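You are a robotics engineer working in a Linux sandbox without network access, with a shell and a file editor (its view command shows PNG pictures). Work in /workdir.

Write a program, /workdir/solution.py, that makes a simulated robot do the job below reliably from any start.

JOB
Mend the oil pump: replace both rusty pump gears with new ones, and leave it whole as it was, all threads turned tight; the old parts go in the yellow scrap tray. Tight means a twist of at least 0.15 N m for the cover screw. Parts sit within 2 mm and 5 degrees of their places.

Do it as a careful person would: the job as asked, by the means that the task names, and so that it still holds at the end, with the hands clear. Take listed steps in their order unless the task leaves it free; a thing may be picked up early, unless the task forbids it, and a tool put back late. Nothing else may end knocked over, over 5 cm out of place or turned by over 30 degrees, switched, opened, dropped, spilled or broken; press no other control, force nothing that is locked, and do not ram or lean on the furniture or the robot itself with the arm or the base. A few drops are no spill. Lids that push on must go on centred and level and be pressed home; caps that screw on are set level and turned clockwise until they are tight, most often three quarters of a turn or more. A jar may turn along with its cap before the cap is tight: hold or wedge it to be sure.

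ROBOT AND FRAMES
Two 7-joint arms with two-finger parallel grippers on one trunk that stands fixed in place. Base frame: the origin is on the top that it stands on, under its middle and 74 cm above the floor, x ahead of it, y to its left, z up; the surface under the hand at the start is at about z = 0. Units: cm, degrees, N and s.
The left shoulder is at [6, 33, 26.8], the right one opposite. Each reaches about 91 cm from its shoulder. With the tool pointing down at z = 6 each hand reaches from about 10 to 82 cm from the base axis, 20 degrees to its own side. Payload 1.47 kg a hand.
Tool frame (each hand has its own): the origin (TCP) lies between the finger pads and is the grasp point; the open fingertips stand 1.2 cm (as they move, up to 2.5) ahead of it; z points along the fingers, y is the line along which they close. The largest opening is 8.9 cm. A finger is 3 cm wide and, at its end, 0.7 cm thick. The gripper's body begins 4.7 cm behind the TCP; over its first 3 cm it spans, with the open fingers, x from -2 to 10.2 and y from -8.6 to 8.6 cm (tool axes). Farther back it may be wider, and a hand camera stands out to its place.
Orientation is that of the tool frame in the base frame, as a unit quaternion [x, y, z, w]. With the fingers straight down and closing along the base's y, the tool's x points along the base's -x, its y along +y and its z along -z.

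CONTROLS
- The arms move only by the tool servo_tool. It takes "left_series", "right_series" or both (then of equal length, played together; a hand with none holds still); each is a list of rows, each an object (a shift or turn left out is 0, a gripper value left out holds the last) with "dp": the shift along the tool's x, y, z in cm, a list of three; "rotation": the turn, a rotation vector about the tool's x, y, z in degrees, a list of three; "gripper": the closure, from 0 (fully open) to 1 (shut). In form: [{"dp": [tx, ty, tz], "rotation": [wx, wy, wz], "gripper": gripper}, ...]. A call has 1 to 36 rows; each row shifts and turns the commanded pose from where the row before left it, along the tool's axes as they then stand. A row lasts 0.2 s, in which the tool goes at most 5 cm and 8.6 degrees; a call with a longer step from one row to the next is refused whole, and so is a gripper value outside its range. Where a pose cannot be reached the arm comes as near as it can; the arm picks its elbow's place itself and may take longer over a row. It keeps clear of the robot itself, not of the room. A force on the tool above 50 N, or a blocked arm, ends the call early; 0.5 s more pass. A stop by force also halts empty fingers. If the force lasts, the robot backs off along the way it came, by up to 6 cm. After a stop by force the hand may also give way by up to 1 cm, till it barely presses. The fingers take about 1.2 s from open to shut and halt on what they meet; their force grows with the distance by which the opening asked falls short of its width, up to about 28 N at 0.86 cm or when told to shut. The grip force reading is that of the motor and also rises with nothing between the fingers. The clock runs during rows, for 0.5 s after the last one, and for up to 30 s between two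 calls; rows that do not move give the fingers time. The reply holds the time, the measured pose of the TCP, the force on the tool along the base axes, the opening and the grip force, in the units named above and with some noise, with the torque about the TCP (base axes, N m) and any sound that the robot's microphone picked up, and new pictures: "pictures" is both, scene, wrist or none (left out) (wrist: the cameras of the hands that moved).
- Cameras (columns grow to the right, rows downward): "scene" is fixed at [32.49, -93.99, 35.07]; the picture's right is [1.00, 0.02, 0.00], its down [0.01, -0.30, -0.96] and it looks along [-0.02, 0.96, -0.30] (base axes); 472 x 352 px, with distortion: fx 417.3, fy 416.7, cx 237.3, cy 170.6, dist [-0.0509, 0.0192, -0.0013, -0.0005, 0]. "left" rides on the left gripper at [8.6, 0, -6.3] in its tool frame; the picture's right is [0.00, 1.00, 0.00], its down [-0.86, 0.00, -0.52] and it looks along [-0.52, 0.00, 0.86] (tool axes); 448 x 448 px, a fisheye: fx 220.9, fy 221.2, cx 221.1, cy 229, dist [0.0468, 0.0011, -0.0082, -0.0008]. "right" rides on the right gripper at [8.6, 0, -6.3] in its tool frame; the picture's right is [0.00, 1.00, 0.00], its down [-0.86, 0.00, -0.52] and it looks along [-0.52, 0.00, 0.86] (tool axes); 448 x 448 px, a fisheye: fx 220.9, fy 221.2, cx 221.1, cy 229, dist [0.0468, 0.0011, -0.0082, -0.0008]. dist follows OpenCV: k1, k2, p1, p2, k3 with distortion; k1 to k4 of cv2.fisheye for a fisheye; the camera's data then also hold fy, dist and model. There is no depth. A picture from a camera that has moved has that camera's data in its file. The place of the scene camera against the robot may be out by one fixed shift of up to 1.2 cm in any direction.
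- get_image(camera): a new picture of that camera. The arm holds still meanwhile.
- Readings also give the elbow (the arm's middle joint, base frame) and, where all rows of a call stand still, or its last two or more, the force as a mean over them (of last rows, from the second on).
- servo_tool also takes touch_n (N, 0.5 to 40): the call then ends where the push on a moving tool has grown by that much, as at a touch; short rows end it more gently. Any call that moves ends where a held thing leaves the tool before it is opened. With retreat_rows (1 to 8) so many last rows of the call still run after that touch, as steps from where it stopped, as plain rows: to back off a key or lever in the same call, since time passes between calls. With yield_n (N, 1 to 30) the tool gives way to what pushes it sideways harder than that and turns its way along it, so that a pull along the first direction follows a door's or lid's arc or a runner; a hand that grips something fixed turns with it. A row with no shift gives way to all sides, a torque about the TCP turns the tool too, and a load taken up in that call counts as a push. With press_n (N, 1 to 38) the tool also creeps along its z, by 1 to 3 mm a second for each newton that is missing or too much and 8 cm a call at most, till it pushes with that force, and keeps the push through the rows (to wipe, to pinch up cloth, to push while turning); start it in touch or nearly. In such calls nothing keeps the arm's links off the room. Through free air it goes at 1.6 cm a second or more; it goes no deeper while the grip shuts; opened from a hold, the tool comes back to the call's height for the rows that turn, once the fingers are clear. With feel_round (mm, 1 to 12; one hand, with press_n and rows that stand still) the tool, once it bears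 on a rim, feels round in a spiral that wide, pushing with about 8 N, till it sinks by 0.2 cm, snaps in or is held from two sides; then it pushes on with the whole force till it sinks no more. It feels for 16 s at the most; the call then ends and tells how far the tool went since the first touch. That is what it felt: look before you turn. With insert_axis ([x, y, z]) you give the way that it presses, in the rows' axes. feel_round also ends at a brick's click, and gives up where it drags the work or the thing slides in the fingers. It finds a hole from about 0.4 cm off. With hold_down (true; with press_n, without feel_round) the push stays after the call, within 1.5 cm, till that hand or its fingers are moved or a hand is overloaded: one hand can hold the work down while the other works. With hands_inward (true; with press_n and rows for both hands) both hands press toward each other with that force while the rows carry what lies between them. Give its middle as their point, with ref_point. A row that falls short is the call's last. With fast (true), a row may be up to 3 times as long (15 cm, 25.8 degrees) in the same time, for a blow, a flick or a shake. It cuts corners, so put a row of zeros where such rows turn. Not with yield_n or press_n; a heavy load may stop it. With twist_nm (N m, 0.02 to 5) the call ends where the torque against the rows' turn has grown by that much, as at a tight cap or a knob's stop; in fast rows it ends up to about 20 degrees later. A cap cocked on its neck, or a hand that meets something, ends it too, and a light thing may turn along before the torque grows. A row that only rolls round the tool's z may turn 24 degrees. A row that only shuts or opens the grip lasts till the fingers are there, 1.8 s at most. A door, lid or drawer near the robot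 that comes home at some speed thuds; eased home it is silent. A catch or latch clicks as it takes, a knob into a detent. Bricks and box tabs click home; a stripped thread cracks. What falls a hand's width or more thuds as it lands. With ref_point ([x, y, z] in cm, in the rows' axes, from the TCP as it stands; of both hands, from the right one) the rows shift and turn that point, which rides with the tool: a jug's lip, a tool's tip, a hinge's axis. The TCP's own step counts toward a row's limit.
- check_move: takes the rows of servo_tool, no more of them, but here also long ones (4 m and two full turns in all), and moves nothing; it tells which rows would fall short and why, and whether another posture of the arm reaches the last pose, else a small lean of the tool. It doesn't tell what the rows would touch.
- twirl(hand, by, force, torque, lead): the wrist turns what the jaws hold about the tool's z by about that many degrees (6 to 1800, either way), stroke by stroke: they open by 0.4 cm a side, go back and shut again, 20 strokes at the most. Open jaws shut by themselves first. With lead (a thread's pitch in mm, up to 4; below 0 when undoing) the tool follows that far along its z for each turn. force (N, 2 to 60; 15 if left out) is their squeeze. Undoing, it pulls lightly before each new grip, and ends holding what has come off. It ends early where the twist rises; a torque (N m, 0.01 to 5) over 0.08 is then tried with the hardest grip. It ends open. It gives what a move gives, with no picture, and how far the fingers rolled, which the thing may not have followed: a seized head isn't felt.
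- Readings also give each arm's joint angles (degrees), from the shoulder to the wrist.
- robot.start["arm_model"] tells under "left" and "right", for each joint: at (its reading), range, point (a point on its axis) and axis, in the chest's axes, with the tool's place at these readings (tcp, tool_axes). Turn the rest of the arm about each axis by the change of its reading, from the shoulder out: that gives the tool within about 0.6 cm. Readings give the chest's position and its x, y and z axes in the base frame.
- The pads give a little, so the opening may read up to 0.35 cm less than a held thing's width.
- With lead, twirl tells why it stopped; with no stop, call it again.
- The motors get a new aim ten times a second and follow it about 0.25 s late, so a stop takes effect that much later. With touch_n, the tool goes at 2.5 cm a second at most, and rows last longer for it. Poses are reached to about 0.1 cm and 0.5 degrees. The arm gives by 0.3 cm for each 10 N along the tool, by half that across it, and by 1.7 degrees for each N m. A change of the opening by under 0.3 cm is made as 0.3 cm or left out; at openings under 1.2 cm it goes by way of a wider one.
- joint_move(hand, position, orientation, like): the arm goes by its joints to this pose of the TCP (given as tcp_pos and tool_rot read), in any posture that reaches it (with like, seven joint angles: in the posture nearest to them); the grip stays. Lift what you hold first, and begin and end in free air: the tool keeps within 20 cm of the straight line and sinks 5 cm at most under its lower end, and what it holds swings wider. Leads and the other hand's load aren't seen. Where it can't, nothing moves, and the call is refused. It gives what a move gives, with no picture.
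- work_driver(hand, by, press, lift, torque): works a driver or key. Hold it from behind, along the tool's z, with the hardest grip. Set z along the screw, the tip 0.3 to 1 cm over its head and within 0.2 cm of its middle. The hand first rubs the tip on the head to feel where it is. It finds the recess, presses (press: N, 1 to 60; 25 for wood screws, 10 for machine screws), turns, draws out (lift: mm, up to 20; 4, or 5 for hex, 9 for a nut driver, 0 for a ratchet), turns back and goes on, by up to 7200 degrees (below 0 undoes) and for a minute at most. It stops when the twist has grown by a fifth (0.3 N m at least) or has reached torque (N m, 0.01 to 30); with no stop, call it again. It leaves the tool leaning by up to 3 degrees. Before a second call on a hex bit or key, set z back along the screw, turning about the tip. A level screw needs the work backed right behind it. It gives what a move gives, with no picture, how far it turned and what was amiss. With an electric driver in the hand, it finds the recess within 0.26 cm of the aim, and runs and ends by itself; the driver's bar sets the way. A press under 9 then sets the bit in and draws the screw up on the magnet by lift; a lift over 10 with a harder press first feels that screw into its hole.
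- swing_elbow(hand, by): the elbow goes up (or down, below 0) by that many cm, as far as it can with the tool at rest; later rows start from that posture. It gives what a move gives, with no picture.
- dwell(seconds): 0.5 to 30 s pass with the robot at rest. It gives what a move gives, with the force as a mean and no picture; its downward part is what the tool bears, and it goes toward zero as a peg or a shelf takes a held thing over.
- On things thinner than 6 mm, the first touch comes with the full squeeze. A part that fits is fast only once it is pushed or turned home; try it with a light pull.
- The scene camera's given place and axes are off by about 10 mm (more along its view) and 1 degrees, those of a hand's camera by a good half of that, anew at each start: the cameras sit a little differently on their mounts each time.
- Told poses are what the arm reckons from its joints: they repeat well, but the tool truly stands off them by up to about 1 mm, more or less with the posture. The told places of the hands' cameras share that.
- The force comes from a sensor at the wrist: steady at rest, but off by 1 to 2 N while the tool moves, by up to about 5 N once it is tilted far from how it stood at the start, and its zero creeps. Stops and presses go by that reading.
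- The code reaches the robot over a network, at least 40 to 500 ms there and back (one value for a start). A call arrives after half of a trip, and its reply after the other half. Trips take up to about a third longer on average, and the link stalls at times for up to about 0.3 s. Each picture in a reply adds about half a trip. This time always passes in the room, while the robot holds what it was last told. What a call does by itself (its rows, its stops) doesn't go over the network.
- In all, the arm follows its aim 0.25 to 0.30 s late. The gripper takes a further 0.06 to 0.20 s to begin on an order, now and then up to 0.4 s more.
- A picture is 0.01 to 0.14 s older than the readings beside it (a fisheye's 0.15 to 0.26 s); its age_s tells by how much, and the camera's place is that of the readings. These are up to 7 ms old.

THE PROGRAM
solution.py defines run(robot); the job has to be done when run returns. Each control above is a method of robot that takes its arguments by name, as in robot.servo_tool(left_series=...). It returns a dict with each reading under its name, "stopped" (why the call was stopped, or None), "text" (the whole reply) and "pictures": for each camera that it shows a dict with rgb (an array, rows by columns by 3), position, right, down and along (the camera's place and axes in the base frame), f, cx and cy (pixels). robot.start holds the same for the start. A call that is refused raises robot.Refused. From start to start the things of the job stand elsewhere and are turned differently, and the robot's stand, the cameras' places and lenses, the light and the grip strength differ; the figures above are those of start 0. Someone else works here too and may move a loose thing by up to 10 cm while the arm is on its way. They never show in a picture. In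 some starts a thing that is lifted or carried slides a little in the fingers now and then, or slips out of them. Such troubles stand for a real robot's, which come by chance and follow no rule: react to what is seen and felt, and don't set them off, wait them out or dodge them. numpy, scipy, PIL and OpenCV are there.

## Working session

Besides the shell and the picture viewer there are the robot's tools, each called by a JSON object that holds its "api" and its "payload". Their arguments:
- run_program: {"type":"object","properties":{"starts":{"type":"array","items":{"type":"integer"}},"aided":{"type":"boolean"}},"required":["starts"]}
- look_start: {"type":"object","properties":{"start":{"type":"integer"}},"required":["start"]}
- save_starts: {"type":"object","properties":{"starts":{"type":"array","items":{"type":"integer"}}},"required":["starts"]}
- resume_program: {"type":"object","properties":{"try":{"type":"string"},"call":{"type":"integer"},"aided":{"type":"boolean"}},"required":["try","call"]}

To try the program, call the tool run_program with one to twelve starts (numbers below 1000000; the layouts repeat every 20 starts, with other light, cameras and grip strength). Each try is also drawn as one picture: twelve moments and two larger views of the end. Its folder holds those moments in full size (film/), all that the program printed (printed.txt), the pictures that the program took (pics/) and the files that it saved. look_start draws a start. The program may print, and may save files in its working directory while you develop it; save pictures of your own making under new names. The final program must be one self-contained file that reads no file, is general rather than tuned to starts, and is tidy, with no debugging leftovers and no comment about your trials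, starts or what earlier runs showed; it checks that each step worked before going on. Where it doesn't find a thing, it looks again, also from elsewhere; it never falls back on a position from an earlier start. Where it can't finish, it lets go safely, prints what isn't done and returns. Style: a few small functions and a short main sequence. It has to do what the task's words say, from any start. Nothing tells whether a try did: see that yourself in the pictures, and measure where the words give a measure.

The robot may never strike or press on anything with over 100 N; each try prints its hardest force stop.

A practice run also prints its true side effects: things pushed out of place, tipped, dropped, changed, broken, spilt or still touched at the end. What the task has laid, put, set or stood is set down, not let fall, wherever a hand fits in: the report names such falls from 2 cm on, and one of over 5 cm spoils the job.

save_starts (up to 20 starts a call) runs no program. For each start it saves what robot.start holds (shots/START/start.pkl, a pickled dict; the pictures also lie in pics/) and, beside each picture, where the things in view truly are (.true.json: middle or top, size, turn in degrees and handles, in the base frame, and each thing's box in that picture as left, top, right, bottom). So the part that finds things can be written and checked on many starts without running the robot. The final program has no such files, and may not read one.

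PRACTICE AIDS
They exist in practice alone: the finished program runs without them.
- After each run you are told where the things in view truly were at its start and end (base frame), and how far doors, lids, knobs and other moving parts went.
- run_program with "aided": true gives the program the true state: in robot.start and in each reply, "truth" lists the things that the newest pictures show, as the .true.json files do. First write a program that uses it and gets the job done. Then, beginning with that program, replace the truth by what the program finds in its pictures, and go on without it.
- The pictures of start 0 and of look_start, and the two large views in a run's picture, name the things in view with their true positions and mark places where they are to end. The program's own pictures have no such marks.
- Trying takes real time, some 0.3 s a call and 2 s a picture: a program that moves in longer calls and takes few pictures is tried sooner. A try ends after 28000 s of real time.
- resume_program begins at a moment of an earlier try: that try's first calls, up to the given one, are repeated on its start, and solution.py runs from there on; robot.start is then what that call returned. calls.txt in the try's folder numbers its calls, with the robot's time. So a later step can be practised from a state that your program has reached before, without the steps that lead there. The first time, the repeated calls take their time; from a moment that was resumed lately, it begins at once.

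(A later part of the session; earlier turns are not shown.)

```bash
cd /workdir; grep -v "choose" runs/019_start4/log.txt | cut -c1-210 | sed -n '18,400p' | awk 'NR<22 || NR>62' | head -230
```

```text
  37.7 #20  > lift_cover 
  46.5 #22     servo r 25  [27.10,-10.72,22.03] h259.7 w 8.90 F [-0.10,0.10,-0.10] Tz 0.01 J7 96.50 
  47.8 #24     pic right
  50.4 #26     servo r 5  [26.21,-9.56,14.43] h-80.5 w 8.90 F [0.10,0.10,0.00] Tz 0.01 J7 79.80 
  51.6 #28     pic right
  55.0 #30     servo r 9  [15.91,-10.54,14.46] h-10.2 w 8.90 F [0.40,0.00,-0.10] Tz 0.01 J7 29.50 
  56.3 #32     pic right
  58.9 #34     servo r 5  [23.27,-14.47,14.45] h29.5 w 8.90 F [-0.50,0.10,-0.20] Tz 0.01 J7 -19.10 
  60.2 #36     pic right
  63.6 #38     servo r 9  [26.54,-13.73,21.99] h79.6 w 8.90 F [-0.10,0.00,0.00] Tz 0.00 J7 -60.60 
  64.8 #40     pic right
  68.4 #42     servo r 10  [28.37,-13.94,14.55] h139.8 w 8.90 F [-0.20,0.20,0.10] Tz 0.00 J7 -113.00 
  69.7 #44     pic right
  71.8 #46     servo r 3  [27.67,-12.83,14.52] h159.6 w 8.90 F [-0.10,0.00,-0.10] Tz 0.00 J7 -129.40 
  73.1 #48     pic right
  73.1 #48   = calibrate list7 P([ 26.74 -12.54],-0.66,0.85) -> P([ 27.18 -11.99],0.04,26)
  73.1 #48   = use  [ 26.74 -12.54] -> r
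  73.1 #48   > clear_spot 
  73.1 #48    = free_spot  [ 27.18 -11.99] -> [ 12.5 -10. ]
  77.6 #50      servo r 5  [19.50,-9.96,19.97] h179.9 w 8.90 F [0.00,0.10,0.20] Tz 0.00 J7 -137.50 
  78.9 #52      pic right
 178.0 #84     servo r 13  [23.64,-8.83,8.31] h-86.7 w 2.21 F [0.20,0.10,0.00] Tz 0.01 J7 89.00 
 179.4 #85     servo r 1  [23.68,-8.81,8.29] h-86.5 w 1.31 F [2.20,0.30,0.00] Tz 0.01 J7 88.80 
 182.6 #86     servo r 12  [23.76,-8.87,8.37] h193.7 w 1.31 F [3.00,-1.10,-0.10] Tz 0.01 J7 -165.90 
 186.4 #87     servo r 13  [23.69,-8.87,8.28] h-86.5 w 2.21 F [0.20,0.30,0.00] Tz 0.01 J7 89.20 
 188.1 #88     servo r 1  [23.71,-8.88,8.28] h-86.3 w 1.28 F [1.80,0.60,-0.10] Tz 0.02 J7 88.80 
 191.2 #89     servo r 12  [23.69,-8.91,8.36] h193.8 w 1.28 F [-1.10,0.10,0.70] Tz 0.02 J7 -165.70 
 195.1 #90     servo r 13  [23.67,-8.87,8.28] h-86.6 w 2.18 F [0.20,0.40,-0.10] Tz 0.01 J7 89.20 
 196.7 #91     servo r 1  [23.71,-8.87,8.30] h-86.5 w 1.25 F [1.60,0.70,0.00] Tz 0.00 J7 89.00 
 199.9 #92     servo r 12  [23.70,-8.87,8.39] h193.7 w 1.25 F [0.60,0.10,0.10] Tz 0.01 J7 -165.60 
 203.7 #93     servo r 13  [23.67,-8.86,8.27] h-86.4 w 2.18 F [0.00,0.40,-0.20] Tz 0.02 J7 88.90 
 203.7 #94   > take  P([ 27.18 -11.99],5.70,0.04,0) G([ 27.18 -11.99],8.15,-89.96,0.00) 2.10
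 205.6 #95      servo r 4  [27.13,-11.98,14.42] h-89.9 w 3.17 F [-0.10,0.10,-0.20] Tz 0.01 J7 86.60 
 209.8 #96      servo r 11 {'touch_n': 3} [27.14,-11.93,8.20] h-89.9 w 3.17 F [-0.40,0.00,0.60] Tz 0.01 J7 84.70 stopped in row 8 (right hand): the force on the tool changed by as much as was asked; the command
 209.8 #96    = lower r 8.15 beyond=0.50 -> 0.05
 211.4 #97      servo r 1  [27.17,-11.93,8.25] h-89.8 w 2.08 F [1.10,0.20,1.30] Tz 0.03 J7 84.70 
 213.9 #98      servo r 7 {'touch_n': 10} [27.15,-11.96,11.23] h-89.8 w 2.08 F [0.10,0.40,-2.00] Tz 0.01 J7 86.10 
 213.9 #98   < take None
 213.9 #98   > set_down  [ 12.5 -10. ] 0.90
 216.2 #100     servo r 5  [12.41,-9.96,14.52] h-60.3 w 2.08 F [0.20,0.20,-1.90] Tz 0.01 J7 84.10 
 223.2 #101     servo r 18 {'touch_n': 3} [12.48,-9.89,3.49] h-60.3 w 2.08 F [0.00,0.40,-1.70] Tz 0.01 J7 111.20 stopped in row 13 (right hand): the force on the tool changed by as much as was asked; the comman
 223.2 #101   = lower r 3.45 beyond=1.00 -> 0.04
 224.6 #102     servo r 1  [12.48,-9.86,3.46] h-60.3 w 3.23 F [0.10,0.40,0.00] Tz 0.01 J7 111.20 
 226.0 #103     servo r 3  [12.44,-9.90,14.51] h-60.4 w 3.23 F [0.10,0.60,-0.30] Tz 0.01 J7 111.70 
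 226.0 #103  < set_down P([ 12.5 -10. ],390.00,1.00)
 226.0 #103 < lift_cover None
 226.0 #103 > scrap_gear  0
 226.0 #103  = use  [ 27.18 -11.99] [ 39.64 -42.3 ] -> r
 226.0 #103  > refind  M(3.0,yellow) P([ 39.64 -42.3 ],-19.82,0.94) 24
 230.9 #105     servo r 14  [44.57,-37.28,23.89] h224.9 w 3.23 F [0.10,0.30,-0.10] Tz 0.01 J7 128.30 
 232.2 #107     pic right cover[12.5, -9.9, 1.3]y-60 cover screw[7.9, -8.9, 1.1]y179 cover screw[17.1, -10.8, 1.1]y-175 rusty gear[27.2, -10.2, 3.7]y-90 rusty gear[27.2, -13.8, 3.7]y-72
 232.2 #107   = locate [] M(3.0,yellow) [ 39.64 -42.3 ] 12 0.30 arr(19,) -> P([ 40.89 -42.17],-19.37,0.93)
 232.2 #107  < refind P([ 40.89 -42.17],-19.37,0.93)
 237.5 #109    servo r 13  [23.77,-4.14,14.48] h-60.0 w 3.23 F [-0.10,0.40,-0.20] Tz 0.01 J7 107.30 
 238.7 #111    pic right
 238.7 #112  > take  P([ 27.18 -10.24],4.80,0,0) G([ 27.18 -10.24],7.25,285.00,0.00) 1.20
 241.6 #113     servo r 2  [27.18,-10.20,14.50] h-75.0 w 2.30 F [-0.10,0.50,-0.20] Tz 0.01 J7 111.20 
 246.3 #114     servo r 12 {'touch_n': 3} [27.23,-10.18,7.33] h-75.0 w 2.30 F [0.10,0.50,0.30] Tz 0.01 J7 113.10 stopped in row 10 (right hand): the force on the tool changed by as much as was asked; the comman
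 246.3 #114   = lower r 7.25 beyond=0.50 -> 0.08
 247.7 #115     servo r 1  [27.22,-10.18,7.38] h-75.0 w 1.22 F [-0.40,0.30,1.50] Tz 0.00 J7 113.10 
 250.3 #116     servo r 7 {'touch_n': 10} [27.17,-10.18,10.38] h-75.0 w 1.22 F [0.00,0.40,-2.00] Tz 0.00 J7 111.80 
 250.3 #116  < take None
 250.3 #116  > set_down  [ 42.05 -38.87] 4.10
 253.2 #118     servo r 9  [42.09,-38.86,14.48] h224.9 w 1.22 F [0.10,0.40,-2.00] Tz 0.01 J7 125.00 
 258.1 #119     servo r 16 {'touch_n': 3} [42.03,-38.76,6.69] h225.1 w 1.22 F [0.20,0.50,-1.90] Tz 0.01 J7 126.00 stopped in row 10 (right hand): the force on the tool changed by as much as was asked; the comma
 258.1 #119   = lower r 6.68 beyond=1.00 -> 0.01
 259.5 #120     servo r 1  [42.06,-38.77,6.67] h225.1 w 2.30 F [0.10,0.40,-0.20] Tz 0.01 J7 126.00 
 260.7 #121     servo r 2  [42.01,-38.78,14.42] h225.0 w 2.30 F [0.00,0.50,-0.50] Tz 0.01 J7 124.60 
 260.7 #121  < set_down P([ 42.05 -38.87],300.01,1.00)
 260.7 #121 < scrap_gear None
 260.7 #121 > scrap_gear  1
 260.7 #121  = use  [ 27.18 -11.99] [ 40.89 -42.17] -> r
 260.7 #121  > refind  M(3.0,yellow) P([ 40.89 -42.17],-19.37,0.93) 24
 262.8 #123     servo r 4  [45.86,-37.20,24.02] h225.0 w 2.30 F [-0.10,0.30,-0.20] Tz 0.01 J7 127.50 
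 264.1 #125     pic right rusty gear[42.0, -38.8, 3.0]y-150
 264.1 #125   = locate [] M(3.0,yellow) [ 40.89 -42.17] 12 0.30 arr(19,) -> P([ 40.89 -42.12],-19.32,0.91)
 264.1 #125  < refind P([ 40.89 -42.12],-19.32,0.91)
 268.4 #127    servo r 12  [25.36,-6.93,14.55] h-75.0 w 2.30 F [-0.10,0.50,0.10] Tz 0.01 J7 113.90 
 269.6 #129    pic right
 269.6 #130  > take  P([ 27.18 -13.74],4.80,0,0) G([ 27.18 -13.74],7.25,270.00,0.00) 1.20
 271.9 #131     servo r 2  [27.19,-13.73,14.45] h269.8 w 2.30 F [-0.20,0.20,-0.10] Tz 0.02 J7 116.70 
 276.5 #132     servo r 12 {'touch_n': 3} [27.22,-13.63,7.32] h269.9 w 2.30 F [0.00,0.40,0.40] Tz 0.02 J7 117.80 stopped in row 10 (right hand): the force on the tool changed by as much as was asked; the comman
 276.5 #132   = lower r 7.25 beyond=0.50 -> 0.07
 277.9 #133     servo r 1  [27.21,-13.64,7.33] h269.9 w 1.22 F [-0.20,0.30,0.50] Tz 0.01 J7 117.80 
 280.4 #134     servo r 7 {'touch_n': 10} [27.22,-13.69,10.35] h269.9 w 1.22 F [-0.10,0.50,-2.40] Tz 0.01 J7 116.90 
 280.4 #134  < take None
 280.4 #134  > set_down  [ 39.73 -45.42] 4.10
 283.4 #136     servo r 9  [39.84,-45.36,14.49] h210.0 w 1.22 F [-0.10,0.50,-1.60] Tz 0.01 J7 127.90 
 288.6 #137     servo r 16 {'touch_n': 3} [39.86,-45.34,6.66] h210.0 w 1.22 F [0.10,0.30,-2.10] Tz 0.01 J7 129.40 stopped in row 11 (right hand): the force on the tool changed by as much as was asked; the comma
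 288.6 #137   = lower r 6.63 beyond=1.00 -> 0.03
 289.9 #138     servo r 1  [39.87,-45.34,6.67] h210.0 w 2.30 F [0.00,0.40,-0.30] Tz 0.01 J7 129.40 
 291.2 #139     servo r 2  [39.82,-45.36,14.46] h209.9 w 2.30 F [-0.10,0.30,-0.20] Tz 0.02 J7 128.00 
 291.2 #139  < set_down P([ 39.73 -45.42],-59.98,1.00)
 291.2 #139 < scrap_gear None
 291.2 #139 > fit_gear  0
 291.2 #139  > find_gear 
 291.2 #139   = use  [32.  -1.5] [ 27.18 -11.99] -> r
 291.2 #139   > inspect  [32.  -1.5]
 295.6 #141      servo r 11  [30.81,3.22,14.50] h-75.0 w 2.30 F [0.00,0.20,-0.10] Tz 0.01 J7 131.40 
 296.8 #143      pic right
 302.2 #145      servo r 14  [27.68,-4.00,14.49] h29.9 w 2.30 F [0.10,0.40,0.00] Tz 0.02 J7 14.40 
 303.5 #147      pic right rusty gear[39.7, -45.4, 3.0]y-132
 303.5 #147    = locate [,] M(3.7,steel) [32.  -1.5] 3 0.15 arr(15,) 0.60 -> P([32.09 -1.37],16.08,0.79)
 303.5 #147    = locate [,] M(3.7,steel) [32.09 -1.37] 0.40 0.05 arr(15,) 0.50 -> P([32.09 -1.37],16.04,0.84)
 303.5 #147   < inspect P([32.09 -1.37],3.70,16.04,0)
 303.5 #147  < find_gear P([32.09 -1.37],3.70,16.04,0)
 303.5 #148  > take  P([32.09 -1.37],3.70,16.04,0) G([32.09 -1.37],6.15,45.00,0.00) 1.20
 306.0 #149     servo r 2  [32.14,-1.37,14.46] h45.0 w 2.30 F [-0.10,0.40,-0.10] Tz 0.01 J7 2.60 
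 311.1 #150     servo r 12 {'touch_n': 3} [32.14,-1.40,6.24] h44.9 w 2.30 F [0.00,0.10,0.70] Tz 0.01 J7 10.10 stopped in row 10 (right hand): the force on the tool changed by as much as was asked; the commanded
 311.1 #150   = lower r 6.15 beyond=0.50 -> 0.09
 312.5 #151     servo r 1  [32.14,-1.39,6.27] h44.9 w 1.22 F [-0.10,0.60,0.80] Tz 0.02 J7 10.10 
 315.0 #152     servo r 7 {'touch_n': 10} [32.07,-1.39,9.17] h44.9 w 1.22 F [0.00,0.30,-2.00] Tz 0.01 J7 6.80 
 315.0 #152  < take None
 315.0 #152  > seat  [ 27.18 -10.24] 4.80 arr(10,) 2.60
 317.3 #154     servo r 5  [27.14,-10.23,14.49] h46.8 w 1.22 F [-0.30,0.10,-1.60] Tz 0.01 J7 -10.90 
 324.7 #155     servo r 28 {'touch_n': 3} [27.20,-10.21,7.35] h46.8 w 1.22 F [-0.10,0.50,-1.90] Tz 0.02 J7 -8.70 stopped in row 27 (right hand): the force on the tool changed by as much as was asked; the comman
 324.7 #155   = lower r 7.37 slow=2.60 -> -0.02
 325.9 #156     servo r 1  [27.20,-10.21,7.34] h46.8 w 2.30 F [-0.20,0.50,-0.10] Tz 0.02 J7 -8.70 
 327.1 #157     servo r 2  [27.18,-10.25,14.52] h46.7 w 2.30 F [-0.50,0.10,0.10] Tz 0.00 J7 -10.70 
 327.1 #157  < seat None
 328.9 #159    servo r 2  [22.21,-16.95,14.47] h44.9 w 2.30 F [0.20,0.70,0.00] Tz 0.01 J7 -13.40 
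 330.2 #161    pic right new gear[27.2, -10.2, 3.7]y53
 330.2 #161 < fit_gear None
 330.2 #161 > fit_gear  1
 330.2 #161  > find_gear 
 330.2 #161   = use  [38.5 -7.5] [ 27.18 -11.99] -> r
 330.2 #161   > inspect  [38.5 -7.5]
 333.6 #163      servo r 4  [34.92,-11.04,14.55] h45.0 w 2.30 F [-0.30,0.50,-0.20] Tz 0.02 J7 -13.20 
 334.8 #165      pic right
 339.2 #167      servo r 14  [42.85,-10.05,14.47] h150.1 w 2.30 F [-0.20,0.60,0.10] Tz 0.01 J7 -118.20 
 340.5 #169      pic right
 340.5 #169    = locate [,] M(3.7,steel) [38.5 -7.5] 3 0.15 arr(15,) 0.60 -> P([38.77 -7.18],24.81,0.86)
 340.5 #169    = locate [,] M(3.7,steel) [38.77 -7.18] 0.40 0.05 arr(15,) 0.50 -> P([38.77 -7.18],24.80,0.88)
 340.5 #169   < inspect P([38.77 -7.18],3.70,24.80,0)
 340.5 #169  < find_gear P([38.77 -7.18],3.70,24.80,0)
 340.5 #170  > take  P([38.77 -7.18],3.70,24.80,0) G([38.77 -7.18],6.15,150.00,0.00) 1.20
 343.8 #171     servo r 2  [38.79,-7.15,14.47] h149.9 w 2.30 F [0.00,0.40,-0.10] Tz 0.02 J7 -112.60 
 348.9 #172     servo r 12 {'touch_n': 3} [38.81,-7.14,6.23] h150.0 w 2.30 F [0.20,0.40,0.50] Tz 0.02 J7 -109.30 stopped in row 10 (right hand): the force on the tool changed by as much as was asked; the comman
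 348.9 #172   = lower r 6.15 beyond=0.50 -> 0.08
 350.4 #173     servo r 1  [38.81,-7.14,6.24] h150.0 w 1.15 F [0.00,0.30,0.80] Tz 0.02 J7 -109.30 
 353.0 #174     servo r 7 {'touch_n': 10} [38.78,-7.21,9.25] h149.9 w 1.15 F [-0.20,0.60,-1.90] Tz 0.02 J7 -110.80 
 353.0 #174  < take None
 353.0 #174  > seat  [ 27.18 -13.74] 4.80 arr(10,) 2.60
 355.2 #176     servo r 5  [27.23,-13.82,14.47] h161.4 w 1.15 F [-0.20,0.30,-1.60] Tz 0.01 J7 -126.20 
 362.6 #177     servo r 28 {'touch_n': 3} [27.24,-13.79,7.36] h161.4 w 1.15 F [-0.10,0.50,-1.70] Tz 0.02 J7 -125.20 stopped in row 27 (right hand): the force on the tool changed by as much as was asked; the com
 362.6 #177   = lower r 7.34 slow=2.60 -> 0.02
 364.1 #178     servo r 1  [27.25,-13.78,7.33] h161.4 w 2.21 F [-0.10,0.40,0.00] Tz 0.02 J7 -125.20 
 365.3 #179     servo r 2  [27.26,-13.81,14.49] h161.4 w 2.21 F [0.00,0.70,0.00] Tz 0.01 J7 -125.70 
 365.3 #179  < seat None
 367.8 #181    servo r 2  [33.19,-15.46,14.47] h150.3 w 2.21 F [-0.10,0.30,-0.20] Tz 0.01 J7 -121.30 
 369.0 #183    pic right new gear[27.2, -13.8, 3.7]y108 new gear[27.2, -10.2, 3.7]y54
 369.0 #183 < fit_gear None
 369.0 #183 > fit_cover 
 369.0 #183  = use  [ 27.18 -11.99] [ 12.5 -10. ] -> r
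 369.0 #183  > refind  M(0.9,steel) P([ 12.5 -10. ],390.00,1.00) 20
 372.9 #185     servo r 6  [19.54,-9.95,20.00] h180.0 w 2.21 F [0.00,0.50,-0.20] Tz 0.02 J7 -131.20 
 374.1 #187     pic right
 374.1 #187   = locate [] M(0.9,steel) [ 12.5 -10. ] 12 0.30 arr(19,) -> P([12.48 -9.92],390.47,0.86)
 374.1 #187  < refind P([12.48 -9.92],390.47,0.86)
 376.6 #189    servo r 3  [17.55,-9.92,14.49] h180.0 w 2.21 F [-0.20,0.20,-0.20] Tz 0.02 J7 -128.80 
 377.9 #191    pic right
 383.9 #193    servo r 21  [7.68,-11.19,14.49] h14.7 w 2.21 F [-0.30,0.60,-0.10] Tz 0.01 J7 25.90 
 385.1 #195    pic right
 385.1 #195  = locate [,] M(0.9,steel) [12.48 -9.92] 0.80 0.05 arr(9,) 0.60 -> P([12.5  -9.92],389.85,0.78)
 385.1 #196  > take  P([12.5  -9.92],0.90,389.85,0) G([12.5  -9.92],3.35,299.85,0.00) 2.10
 390.0 #197     servo r 10  [12.54,-9.92,14.49] h-60.0 w 3.20 F [-0.10,0.40,-0.20] Tz 0.01 J7 83.20 
 397.2 #198     servo r 14 {'touch_n': 3} [12.47,-9.91,3.36] h-60.0 w 3.20 F [-0.30,0.30,0.60] Tz 0.02 J7 112.60 stopped in row 12 (right hand): the force on the tool changed by as much as was asked; the comman
 397.2 #198   = lower r 3.35 beyond=0.50 -> 0.01
 398.8 #199     servo r 1  [12.47,-9.91,3.40] h-60.0 w 2.08 F [-0.40,0.60,1.30] Tz 0.05 J7 112.60 
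 401.3 #200     servo r 7 {'touch_n': 10} [12.50,-9.99,6.43] h-60.0 w 2.08 F [-0.10,0.50,-2.10] Tz 0.01 J7 112.30 
 401.3 #200  < take None
 401.3 #200  > seat  [ 27.18 -11.99] 5.70 [0.04] 2.00
 403.6 #202     servo r 6  [27.20,-12.06,14.51] h269.8 w 2.08 F [0.20,0.10,-2.00] Tz 0.02 J7 121.30 
 409.8 #203     servo r 23 {'touch_n': 3} [27.19,-11.97,8.32] h-90.0 w 2.08 F [-0.30,0.40,-1.60] Tz 0.02 J7 122.50 stopped in row 22 (right hand): the force on the tool changed by as much as was asked; the comm
 409.8 #203   = lower r 8.20 slow=2.00 -> 0.12
 411.2 #204     servo r 1  [27.20,-11.96,8.29] h-90.0 w 3.23 F [-0.30,0.40,0.10] Tz 0.01 J7 122.50 
 412.5 #205     servo r 2  [27.19,-12.03,14.49] h-90.0 w 3.23 F [-0.10,0.60,-0.20] Tz 0.01 J7 121.00 
 412.5 #205  < seat None
 412.5 #205 < fit_cover None
 412.5 #205 = use  [ 27.18 -11.99] -> r
 412.5 #205 > run_in  [3.50,-3.10]
 412.5 #205  > over_screw  [3.50,-3.10] 140
 420.1 #206     servo r 34  [30.65,-15.08,14.47] h176.2 w 2.24 F [-0.20,0.60,-0.20] Tz 0.01 J7 -127.40 
 425.2 #207     servo r 15 {'touch_n': 3} [30.67,-15.11,8.28] h176.0 w 2.24 F [0.10,0.20,0.10] Tz 0.02 J7 -128.90 
 425.2 #207   = lower r 8.35 slow=1.40 beyond=0 -> 0.00
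 425.2 #207  < over_screw None
 426.6 #208    servo r 1  [30.67,-15.08,8.29] h176.0 w 1.28 F [0.20,2.10,-0.10] Tz 0.02 J7 -129.00 
 430.6 #209    servo r 12 {'twist_nm': 0.1} [30.69,-15.11,8.25] h255.7 w 1.28 F [-0.70,-0.30,3.50] Tz 0.07 J7 134.50 
 434.6 #210    servo r 13  [30.65,-15.12,8.27] h176.1 w 2.18 F [0.00,0.30,0.30] Tz 0.02 J7 -128.10 
 436.0 #211    servo r 1  [30.64,-15.08,8.28] h176.0 w 1.31 F [-0.40,2.40,-0.10] Tz 0.03 J7 -128.10 
 441.2 #212    servo r 12 {'twist_nm': 0.1} [30.69,-15.12,8.25] h255.9 w 1.31 F [-0.90,0.40,3.50] Tz 0.06 J7 133.80 
 445.1 #213    servo r 13  [30.63,-15.14,8.27] h176.3 w 2.21 F [-0.20,0.30,0.30] Tz 0.01 J7 -128.80 
 446.7 #214    servo r 1  [30.66,-15.07,8.28] h176.1 w 1.28 F [-0.10,2.70,-0.10] Tz 0.01 J7 -128.60 
 448.4 #215    servo r 12 {'twist_nm': 0.1} [30.69,-15.04,8.27] h102.1 w 1.28 F [-0.40,0.70,0.50] Tz 0.00 J7 -60.60 stopped in row 5 (right hand): the torque grew by the amount asked; the commanded pose is now 
 450.6 #216    servo r 5  [30.66,-15.05,8.28] h176.4 w 2.18 F [-0.20,0.30,0.40] Tz 0.02 J7 -130.20 
 452.0 #217    servo r 1  [30.66,-15.07,8.28] h176.2 w 1.28 F [-0.30,-0.40,0.30] Tz 0.01 J7 -130.00 
 455.6 #218    servo r 14 {'twist_nm': 0.14} [30.67,-15.05,8.27] h136.3 w 1.28 F [-0.10,0.10,0.30] Tz 0.05 J7 -93.30 
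 456.8 #219    servo r 1  [30.68,-15.04,8.28] h136.3 w 2.21 F [0.00,0.30,0.10] Tz 0.02 J7 -93.30 
 458.0 #220    servo r 2  [30.71,-15.06,14.57] h136.3 w 2.21 F [0.10,0.60,0.30] Tz 0.02 J7 -91.40 
 458.0 #220 < run_in 0
 458.0 #220 > run_in  [-3.50,3.10]
 458.0 #220  > over_screw  [-3.50,3.10] 140
 460.4 #221     servo r 8  [23.64,-8.88,14.53] h194.0 w 2.21 F [-0.10,0.20,0.00] Tz 0.02 J7 -130.60 
 465.6 #222     servo r 15 {'touch_n': 3} [23.67,-8.89,8.27] h193.8 w 2.21 F [-0.10,0.20,0.50] Tz 0.02 J7 -131.80 
 465.6 #222   = lower r 8.35 slow=1.40 beyond=0 -> 0.00
 465.6 #222  < over_screw None
 467.2 #223    servo r 1  [23.67,-8.88,8.28] h193.8 w 1.28 F [-0.40,0.90,0.20] Tz 0.02 J7 -131.80 
 471.6 #224    servo r 12 {'twist_nm': 0.1} [23.70,-8.92,8.25] h-86.4 w 1.28 F [-0.60,0.10,3.50] Tz 0.07 J7 130.00 
 475.4 #225    servo r 13  [23.68,-8.91,8.28] h194.0 w 2.18 F [-0.40,0.30,0.00] Tz 0.02 J7 -132.10 
 477.0 #226    servo r 1  [23.69,-8.87,8.27] h193.8 w 1.28 F [-0.40,1.50,0.30] Tz 0.03 J7 -131.90 
 480.5 #227    servo r 12 {'twist_nm': 0.1} [23.71,-8.87,8.26] h-1.9 w 1.28 F [0.10,0.20,0.70] Tz 0.03 J7 51.00 stopped in row 10 (right hand): the torque grew by the amount asked; the commanded pose is now the
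 483.8 #228    servo r 10  [23.65,-8.88,8.34] h193.8 w 2.18 F [0.20,0.20,-0.30] Tz 0.02 J7 -132.00 
 485.2 #229    servo r 1  [23.66,-8.86,8.33] h193.6 w 1.28 F [-0.70,0.60,0.30] Tz 0.01 J7 -131.70 
 489.6 #230    servo r 14 {'twist_nm': 0.14} [23.66,-8.86,8.30] h153.7 w 1.31 F [0.90,1.70,-2.50] Tz 0.02 J7 -94.80 
 491.8 #231    servo r 1  [23.67,-8.85,8.35] h153.7 w 2.18 F [-0.20,0.60,0.00] Tz 0.02 J7 -94.90 
 492.9 #232    servo r 2  [23.68,-8.96,14.58] h153.7 w 2.18 F [0.10,0.60,0.30] Tz 0.02 J7 -94.50 
 492.9 #232 < run_in 0
 494.9 #234   servo r 3  [32.17,-16.95,14.58] h134.8 w 2.18 F [-0.40,0.60,0.20] Tz 0.02 J7 -93.90 
 496.2 #236   pic right new gear[27.2, -13.8, 3.7]y109 cover screw[23.7, -8.9, 5.8]y0 cover screw[30.7, -15.1, 5.7]y-152
 504.9 #237   servo r 33  [15.94,-90.05,40.01] h-80.0 w 2.18 F [0.00,0.30,0.00] Tz 0.02 J7 -15.10 
```

```bash
cd /workdir && for k in 9 2; do tail -22 runs/019_start$k/log.txt | cut -c1-330; echo; done; grep -A60 "> fit_gear  1" runs/019_start11/log.txt | grep -v "servo\|pic" | cut -c1-250;  grep -A60 "> run_in" runs/019_start11/log.txt | grep twist | cut -c1-150
```

```text
 179.9 #89     servo r 12  [23.70,11.12,8.36] h208.2 w 1.29 F [1.70,1.10,-0.20] Tz -0.01 J7 -100.00 
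 183.5 #90     servo r 13  [23.61,11.08,8.25] h-72.2 w 2.18 F [0.10,0.30,-0.30] Tz 0.00 J7 151.50 
 185.4 #91     servo r 1  [23.64,11.13,8.28] h-72.0 w 1.29 F [2.40,1.20,-0.40] Tz 0.00 J7 151.40 
 188.5 #92     servo r 12  [23.68,11.11,8.40] h208.0 w 1.29 F [2.20,1.20,-0.40] Tz 0.01 J7 -99.50 
 192.6 #93     servo r 13  [23.63,11.08,8.24] h-72.2 w 2.18 F [0.50,0.50,-0.60] Tz 0.00 J7 151.80 
 194.1 #94     servo r 1  [23.66,11.08,8.23] h-72.0 w 1.33 F [-0.10,0.60,-0.40] Tz -0.01 J7 151.60 
 197.1 #95     servo r 12  [23.65,11.13,8.34] h208.4 w 1.33 F [0.20,0.10,0.10] Tz 0.00 J7 -100.10 
 200.8 #96     servo r 13  [23.64,11.12,8.24] h-72.2 w 2.21 F [0.10,0.40,-0.30] Tz 0.00 J7 151.70 
 200.8 #97   = choose  [G([27.12  8.  ],8.15,-89.82,0.00),G([27.12  8.  ],8.15,90.18,0.00)] 3.20 -> G([27.12  8.  ],8.15,90.18,0.00)
 200.8 #97   > take  P([27.12  8.  ],5.70,0.18,0) G([27.12  8.  ],8.15,90.18,0.00) 2.10
 206.3 #98      servo r 23  [27.09,8.01,14.50] h90.2 w 3.20 F [0.10,0.50,-0.30] Tz -0.01 J7 -20.40 
 210.5 #99      servo r 11 {'touch_n': 3} [27.12,8.03,8.21] h89.8 w 3.20 F [-0.20,0.40,0.30] Tz 0.00 J7 -10.60 stopped in row 9 (right hand): the force on the tool changed by as much as was asked; the commanded pose now lies on the row's line, as far along as the tool got
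 210.5 #99    = lower r 8.15 beyond=0.50 -> 0.06
 211.8 #100     servo r 1  [27.14,8.04,8.25] h89.8 w 2.07 F [0.80,0.20,1.70] Tz -0.05 J7 -10.70 
 214.2 #101     servo r 7 {'touch_n': 10} [27.11,7.99,11.15] h89.8 w 2.07 F [0.20,0.60,-2.30] Tz -0.01 J7 -14.80 
 214.2 #101  < take None
 214.2 #101  > set_down  [42.  8.] 0.90
 214.2 #102   = choose  list24 -> G([42.01  8.04],3.45,75.00,0.00)
 216.2 #103     servo r 5  [39.19,8.04,14.51] h77.7 w 0.00 F [0.30,0.90,-0.20] Tz -0.01 J7 -12.50 stopped in row 5 (right hand): the held thing left the tool; the commanded pose is now the measured one
 216.2 #103  ! set_down Slipped('a part slipped out of the fingers')
 216.2 #103 ! lift_cover Slipped('a part slipped out of the fingers')
 217.4 #105   pic right new gear[35.8, 17.6, 2.1]y-52T90 cover[32.8, 15.0, 3.4]y8T142 cover screw[33.0, 22.9, 3.8]y-79T77 cover screw[41.0, 12.4, 0.6]y86T77 rusty gear[27.2, 9.8, 3.7]y-90 rusty gear[27.2, 6.2, 3.7]y-72

 262.9 #126   = choose  list24 -> G([27.03 -2.  ],24,210.00,0.00)
 264.9 #127     servo l 4  [27.12,-1.92,24.00] h210.2 w 2.24 F [-0.60,0.00,0.00] Tz 0.01 J7 -48.80 
 265.9 #129     pic left rusty gear[22.8, -2.3, 3.0]y-150
 265.9 #129   = locate [] M(3.0,yellow) [20.97 -5.5 ] 12 0.30 arr(19,) -> P([20.95 -5.48],-28.10,0.91)
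 265.9 #129  < refind P([20.95 -5.48],-28.10,0.91)
 265.9 #130  = choose  list24 -> G([29.02 32.95],14.50,255.00,0.00)
 269.4 #131    servo l 11  [29.01,32.97,14.45] h255.0 w 2.24 F [-0.50,0.10,0.30] Tz 0.01 J7 -47.10 
 270.6 #133    pic left
 270.6 #134  = choose  list24 -> G([27.21 26.19],7.25,270.00,0.00)
 270.6 #134  > take  P([27.21 26.19],4.80,0,0) G([27.21 26.19],7.25,270.00,0.00) 1.20
 272.4 #135     servo l 2  [27.22,26.19,14.50] h-89.9 w 2.24 F [-0.30,0.40,0.00] Tz 0.01 J7 -19.80 
 276.8 #136     servo l 12 {'touch_n': 3} [27.26,26.16,7.35] h-90.0 w 2.21 F [-0.60,0.00,0.80] Tz 0.01 J7 -20.90 stopped in row 9 (left hand): the force on the tool changed by as much as was asked; the commanded pose now lies on the row's line, as far along as the tool got
 276.8 #136   = lower l 7.25 beyond=0.50 -> 0.10
 278.1 #137     servo l 1  [27.23,26.17,7.33] h270.0 w 1.19 F [-1.60,0.50,0.10] Tz 0.00 J7 -20.90 
 280.4 #138     servo l 7 {'touch_n': 10} [27.23,26.20,10.34] h-90.0 w 1.19 F [-0.50,0.30,-2.00] Tz 0.00 J7 -20.70 
 280.4 #138  < take None
 280.4 #138  > set_down  [19.3  -8.57] 4.10
 280.4 #139   = choose  list24 -> G([19.29 -8.58],6.63,210.00,0.00)
 282.4 #140     servo l 10  [25.12,16.81,14.52] h246.0 w 0.00 F [-0.60,-0.10,0.00] Tz 0.01 J7 -23.90 stopped in row 5 (left hand): the held thing left the tool; the commanded pose is now the measured one
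 282.4 #140  ! set_down Slipped('a part slipped out of the fingers')
 282.4 #140 ! scrap_gear Slipped('a part slipped out of the fingers')
 283.5 #142   pic left rusty gear[27.3, 28.8, 4.8]y-9T94

 315.4 #160 > fit_gear  1
 315.4 #160  > find_gear 
 315.4 #160   = use  [25.5  5. ] [ 22.2  -12.03] -> r
 315.4 #160   > inspect  [25.5  5. ]
 315.4 #161    = choose  list24 -> G([20.5  5. ],14.50,0.00,0.00)
 319.0 #165    = choose  list11 -> G([26.8   0.17],14.50,105.01,0.00)
 324.2 #168    = locate [,] M(3.7,steel) [25.5  5. ] 3 0.15 arr(15,) 0.60 -> P([25.52  4.05],5.25,0.30)
 324.2 #168    = locate [,] M(3.7,steel) [25.52  4.05] 0.40 0.05 arr(15,) 0.50 -> P([25.54  4.04],5.66,0.24)
 324.2 #168    = locate [,] M(2.2,steel) [25.5  5. ] 3 0.15 arr(46,) 0.70 -> P([26.06  5.18],283.11,0.35)
 324.2 #168    = locate [,] M(2.2,steel) [25.5  5. ] 3 0.15 arr(46,) 0.70 -> P([26.4   5.37],277.91,0.35)
 324.2 #168    = locate [,] M(2.2,steel) [25.5  5. ] 3 0.15 arr(46,) 0.70 -> P([25.77  5.15],288.91,0.35)
 324.2 #168    = locate [,] M(2.1,steel) [25.5  5. ] 3 0.15 arr(24,) 0.70 -> P([25.97  5.37],101.40,0.29)
 324.2 #168    = locate [,] M(2.1,steel) [25.5  5. ] 3 0.15 arr(24,) 0.70 -> P([25.71  5.32],106.41,0.27)
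 324.2 #168    = locate [,] M(2.1,steel) [25.5  5. ] 3 0.15 arr(24,) 0.70 -> P([22.5  8. ],162.88,0.26)
 324.2 #168   < inspect P([26.02  4.41],3.00,288.91,46)
 324.2 #168  < find_gear P([26.02  4.41],3.00,288.91,46)
 324.2 #168  > shift_gear  P([26.02  4.41],3.00,288.91,46)
 324.2 #168   > clear_spot 
 324.2 #168    = free_spot  [ 22.2  -12.03] -> [ 36.5 -12.5]
 324.2 #169    = choose  list24 -> G([ 34.69 -19.26],20,75.00,0.00)
 332.4 #172    = free_spot  [ 22.2  -12.03] -> [ 35.5 -23.5]
 332.4 #172    = free_spot  [ 22.2  -12.03] -> [ 35.5 -23.5]
 332.4 #173    = choose  list24 -> G([ 32.   -29.56],20,60.00,0.00)
 335.7 #176    = free_spot  [ 22.2  -12.03] -> [ 35.5 -23.5]
 335.7 #176    = free_spot  [ 22.2  -12.03] -> [ 35.5 -23.5]
 335.7 #176   < clear_spot [ 35.5 -23.5]
 335.7 #177   = choose  [G([26.64  2.6 ],4.84,468.91,46),G([26.68  2.49],5.18,468.91,30),G([26.56  2.84],5.59,288.91,0),G([26.63  2.64],5.49,288.91,-10)] 3.20 -> G([26.68  2.49],5.18,468.91,30)
 335.7 #177   > take  P([26.02  4.41],3.00,288.91,46) G([26.68  2.49],5.18,468.91,30) 1.20
 344.2 #179    = lower r 5.18 beyond=0.00 -> 0.00
 348.1 #181   < take None
 348.1 #181   > set_down  [ 35.5 -23.5] 3.70 -16
 348.1 #182    = choose  list24 -> G([ 35.5  -23.28],6.66,90.00,-16)
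 356.1 #184    = lower r 6.66 beyond=1.00 -> -0.15
 358.4 #186   < set_down P([ 35.5 -23.5],269.99,1.00)
 358.4 #186  < shift_gear None
 358.4 #186  > find_gear 
 358.4 #186   = use  [ 35.5 -23.5] [ 22.2  -12.03] -> r
 358.4 #186   > inspect  [ 35.5 -23.5]
 358.4 #187    = choose  list24 -> G([ 34.21 -28.33],14.50,75.00,0.00)
 361.4 #191    = choose  list11 -> G([ 31.17 -21.  ],14.50,330.03,0.00)
 366.8 #194    = locate [,] M(3.7,steel) [ 35.5 -23.5] 3 0.15 arr(15,) 0.60 -> P([ 35.48 -23.71],21.79,0.81)
 443.9 #234    servo r 12 {'twist_nm': 0.1} [25.69,-15.17,8.22] h261.8 w 1.28 F [-0.60,-0.90,4.80] Tz 0.04 J7 96.30 
 453.6 #237    servo r 12 {'twist_nm': 0.1} [25.66,-15.16,8.25] h262.0 w 1.28 F [0.90,-1.90,5.40] Tz 0.03 J7 96.40 
 463.3 #240    servo r 12 {'twist_nm': 0.1} [25.69,-15.18,8.23] h261.9 w 1.28 F [1.60,-1.60,5.40] Tz 0.02 J7 96.50 
 473.2 #243    servo r 12 {'twist_nm': 0.1} [25.69,-15.17,8.26] h262.0 w 1.28 F [-0.90,-1.00,4.40] Tz 0.01 J7 96.30 
 483.3 #246    servo r 12 {'twist_nm': 0.1} [25.69,-15.17,8.24] h262.0 w 1.31 F [1.10,-0.90,4.70] Tz 0.01 J7 96.30 
 490.4 #249    servo r 12 {'twist_nm': 0.1} [25.66,-15.07,8.26] h123.8 w 1.31 F [0.40,0.30,0.70] Tz 0.02 J7 -99.30 stopped in row 4 (right hand): the 
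 496.9 #252    servo r 14 {'twist_nm': 0.14} [25.64,-15.08,8.26] h163.4 w 1.28 F [0.00,-0.20,0.60] Tz -0.08 J7 -134.30 stopped in row 8 (right hand): 
 504.6 #255    servo r 14 {'twist_nm': 0.18} [25.65,-15.06,8.24] h123.7 w 1.28 F [0.40,0.90,0.60] Tz 0.05 J7 -98.60 
 521.0 #261    servo r 12 {'twist_nm': 0.1} [18.69,-8.94,8.25] h-78.2 w 1.28 F [-1.40,-0.50,3.90] Tz 0.05 J7 95.30 
 530.1 #264    servo r 12 {'twist_nm': 0.1} [18.65,-8.92,8.23] h-11.1 w 1.28 F [-0.60,0.50,1.00] Tz -0.04 J7 34.60 stopped in row 10 (right hand): the
 538.4 #267    servo r 14 {'twist_nm': 0.14} [18.65,-8.90,8.33] h162.5 w 1.28 F [0.70,0.50,0.50] Tz 0.00 J7 -117.60 
```

View /workdir/runs/019_start9/film.png

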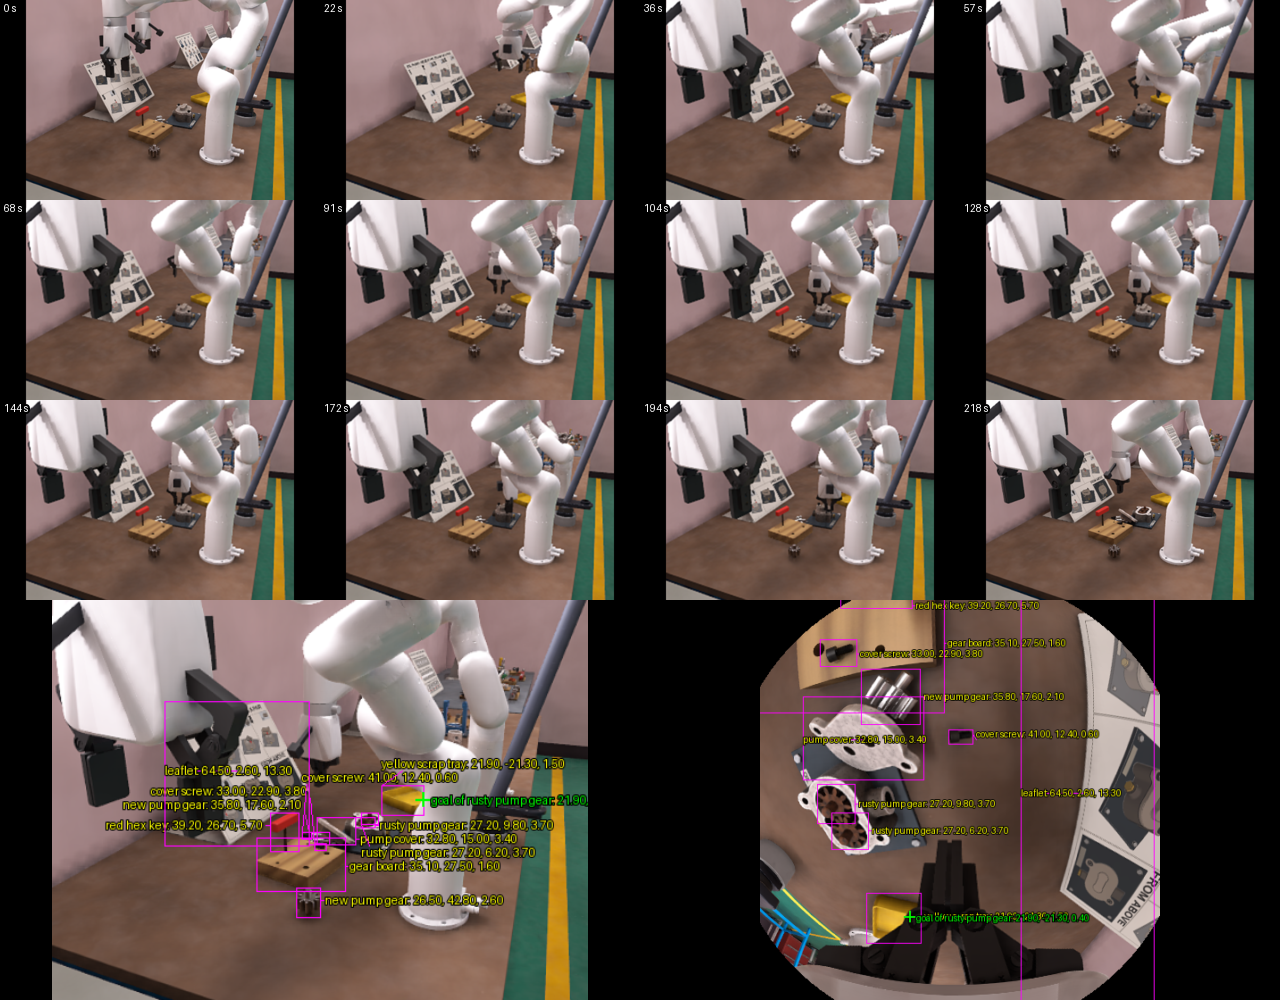

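```bash
cd /workdir && ls runs/015_start11 runs/019_start4; grep -n -B3 -A14 "twist_nm" dev/c1.py | head -60; for k in 11 6 2 9; do grep -i "stroke\|twist\|tight" runs/015_start$k/printed.txt | cut -c1-200 | tail -14; echo; done
```

```text
runs/015_start11:
calls.txt
film
film.png
pics
printed.txt
shots.pkl
solution.py

runs/019_start4:
calls.txt
film
film.png
log.txt
pics
printed.txt
solution.py
state.pkl
48-    def sy(): return [t['yaw'] for t in truth(L.r,'cover screw') if t['centre'][0]>C[0]]
49-    snap(L,'screw')
50-    for t in (.08,.12,.16,.2,.24,.28):
51:        r=L.servo([{'rotation':[0,0,3]}]*8,twist_nm=t,pictures='wrist'); print('  tw',t,'STOP' if r['stopped'] else 'no',L.get('wrist_torque')[2],sy(),round(yawof(L.R)))
52-        L.servo([{'gripper':gw(2.1)},{'gripper':1}])
53-    for t in (.08,.14):
54:        r=L.servo([{'rotation':[0,0,-3]}]*8,twist_nm=t,pictures='wrist'); print('  undo',t,'STOP' if r['stopped'] else 'no',L.get('wrist_torque')[2],sy(),round(yawof(L.R)))
55-    L.grip(gw(2.1)); L.sync()
56-    L.move([*S,14],down(yawof(L.R)))
57-    goto(L,[33,max(C[1]+35,38),28],20,g=0); snap(L,'park')
58-    goto(R,[C[0]+7,C[1],22],20); snap(R,'high')
59-    calib(R,C); upd(R.r)
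60-    pickle.dump(dict(shots=SH,truth=list(T.values()),last=R.r['truth']),open('shots.pkl','wb'))
```

```bash
cd /workdir && for k in 11 6 2 9; do grep "tw \|undo" runs/015_start$k/printed.txt | cut -c1-200; echo; done; sed -n 40,48p dev/c1.py; grep -B1 -A1 "twist_nm': 0.1[48]" runs/019_start11/log.txt | cut -c1-170; grep -h "finger_force\|ff " runs/015_start*/printed.txt | head -5
```

```text
  tw 0.08 STOP -0.02 [-90.0] -163
  tw 0.12 STOP 0.0 [-95.0] 174
  tw 0.16 STOP -0.04 [-101.0] 168
  tw 0.2 STOP -0.05 [-104.0] 165
  tw 0.24 STOP 0.04 [-107.0] 160
  tw 0.28 no 0.07 [-108.0] 136
  undo 0.08 no -0.03 [-108.0] 160
  undo 0.14 STOP 0.02 [-108.0] 164

  tw 0.08 STOP -0.04 [-91.0] -166
  tw 0.12 STOP -0.04 [-93.0] -172
  tw 0.16 no 0.05 [-97.0] 165
  tw 0.2 no 0.09 [-98.0] 141
  tw 0.24 no 0.04 [-98.0] 117
  tw 0.28 no 0.12 [-99.0] 93
  undo 0.08 STOP 0.14 [-99.0] 95
  undo 0.14 no -0.05 [-93.0] 119

  tw 0.08 no 0.0 [-90.0] 11
  tw 0.12 no 0.01 [-90.0] -13
  tw 0.16 no 0.0 [-90.0] -37
  tw 0.2 no 0.01 [-90.0] -61
  tw 0.24 no 0.0 [-90.0] -85
  tw 0.28 no 0.0 [-90.0] -110
  undo 0.08 no 0.01 [-90.0] -86
  undo 0.14 no 0.01 [-90.0] -61

  tw 0.08 no 0.0 [-90.0] 90
  tw 0.12 no 0.01 [-90.0] 66
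  tw 0.16 no 0.0 [-90.0] 42
  tw 0.2 no 0.0 [-90.0] 18
  tw 0.24 no 0.0 [-90.0] -6
  tw 0.28 no 0.0 [-90.0] -30
  undo 0.08 no 0.0 [-90.0] -6
  undo 0.14 no 0.0 [-90.0] 18

        goto(L,G,yaws[0]); snap(L,'gear')
        goto(L,G,yaws[1]); snap(L,'gear')
        if g['centre'][2]<2.5:
            for y in (0,90,180,270): goto(L,G,y); snap(L,'gear')
    S=C+[3.5,-3.1]
    goto(L,[*S,13],200,g=gw(2.1))
    L.move([*S,8.3],step=.6,touch_n=3)
    L.grip(1); print('grip',L.get('finger_force'),L.get('width'),L.get('contact_force'),L.p[2])
    def sy(): return [t['yaw'] for t in truth(L.r,'cover screw') if t['centre'][0]>C[0]]
 493.5 #251    servo r 1  [25.62,-15.09,8.26] h182.6 w 1.28 F [1.00,-0.10,0.60] Tz 0.02 J7 -151.70 
 496.9 #252    servo r 14 {'twist_nm': 0.14} [25.64,-15.08,8.26] h163.4 w 1.28 F [0.00,-0.20,0.60] Tz -0.08 J7 -134.30 stopped in row 8 (right hand): the torque grew by t
 498.2 #253    servo r 1  [25.65,-15.08,8.26] h163.4 w 2.21 F [0.30,0.10,0.70] Tz 0.00 J7 -134.30 
 499.5 #254    servo r 1  [25.65,-15.08,8.27] h163.4 w 1.28 F [0.30,-0.80,1.10] Tz 0.04 J7 -134.30 
 504.6 #255    servo r 14 {'twist_nm': 0.18} [25.65,-15.06,8.24] h123.7 w 1.28 F [0.40,0.90,0.60] Tz 0.05 J7 -98.60 
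 505.9 #256    servo r 1  [25.65,-15.06,8.25] h123.7 w 2.21 F [0.30,0.00,1.00] Tz 0.00 J7 -98.60 
--
 534.9 #266    servo r 1  [18.64,-8.92,8.35] h202.5 w 1.28 F [0.30,0.50,0.80] Tz 0.01 J7 -152.90 
 538.4 #267    servo r 14 {'twist_nm': 0.14} [18.65,-8.90,8.33] h162.5 w 1.28 F [0.70,0.50,0.50] Tz 0.00 J7 -117.60 
 539.6 #268    servo r 1  [18.66,-8.89,8.33] h162.5 w 2.21 F [0.70,0.40,0.40] Tz 0.00 J7 -117.60 
```

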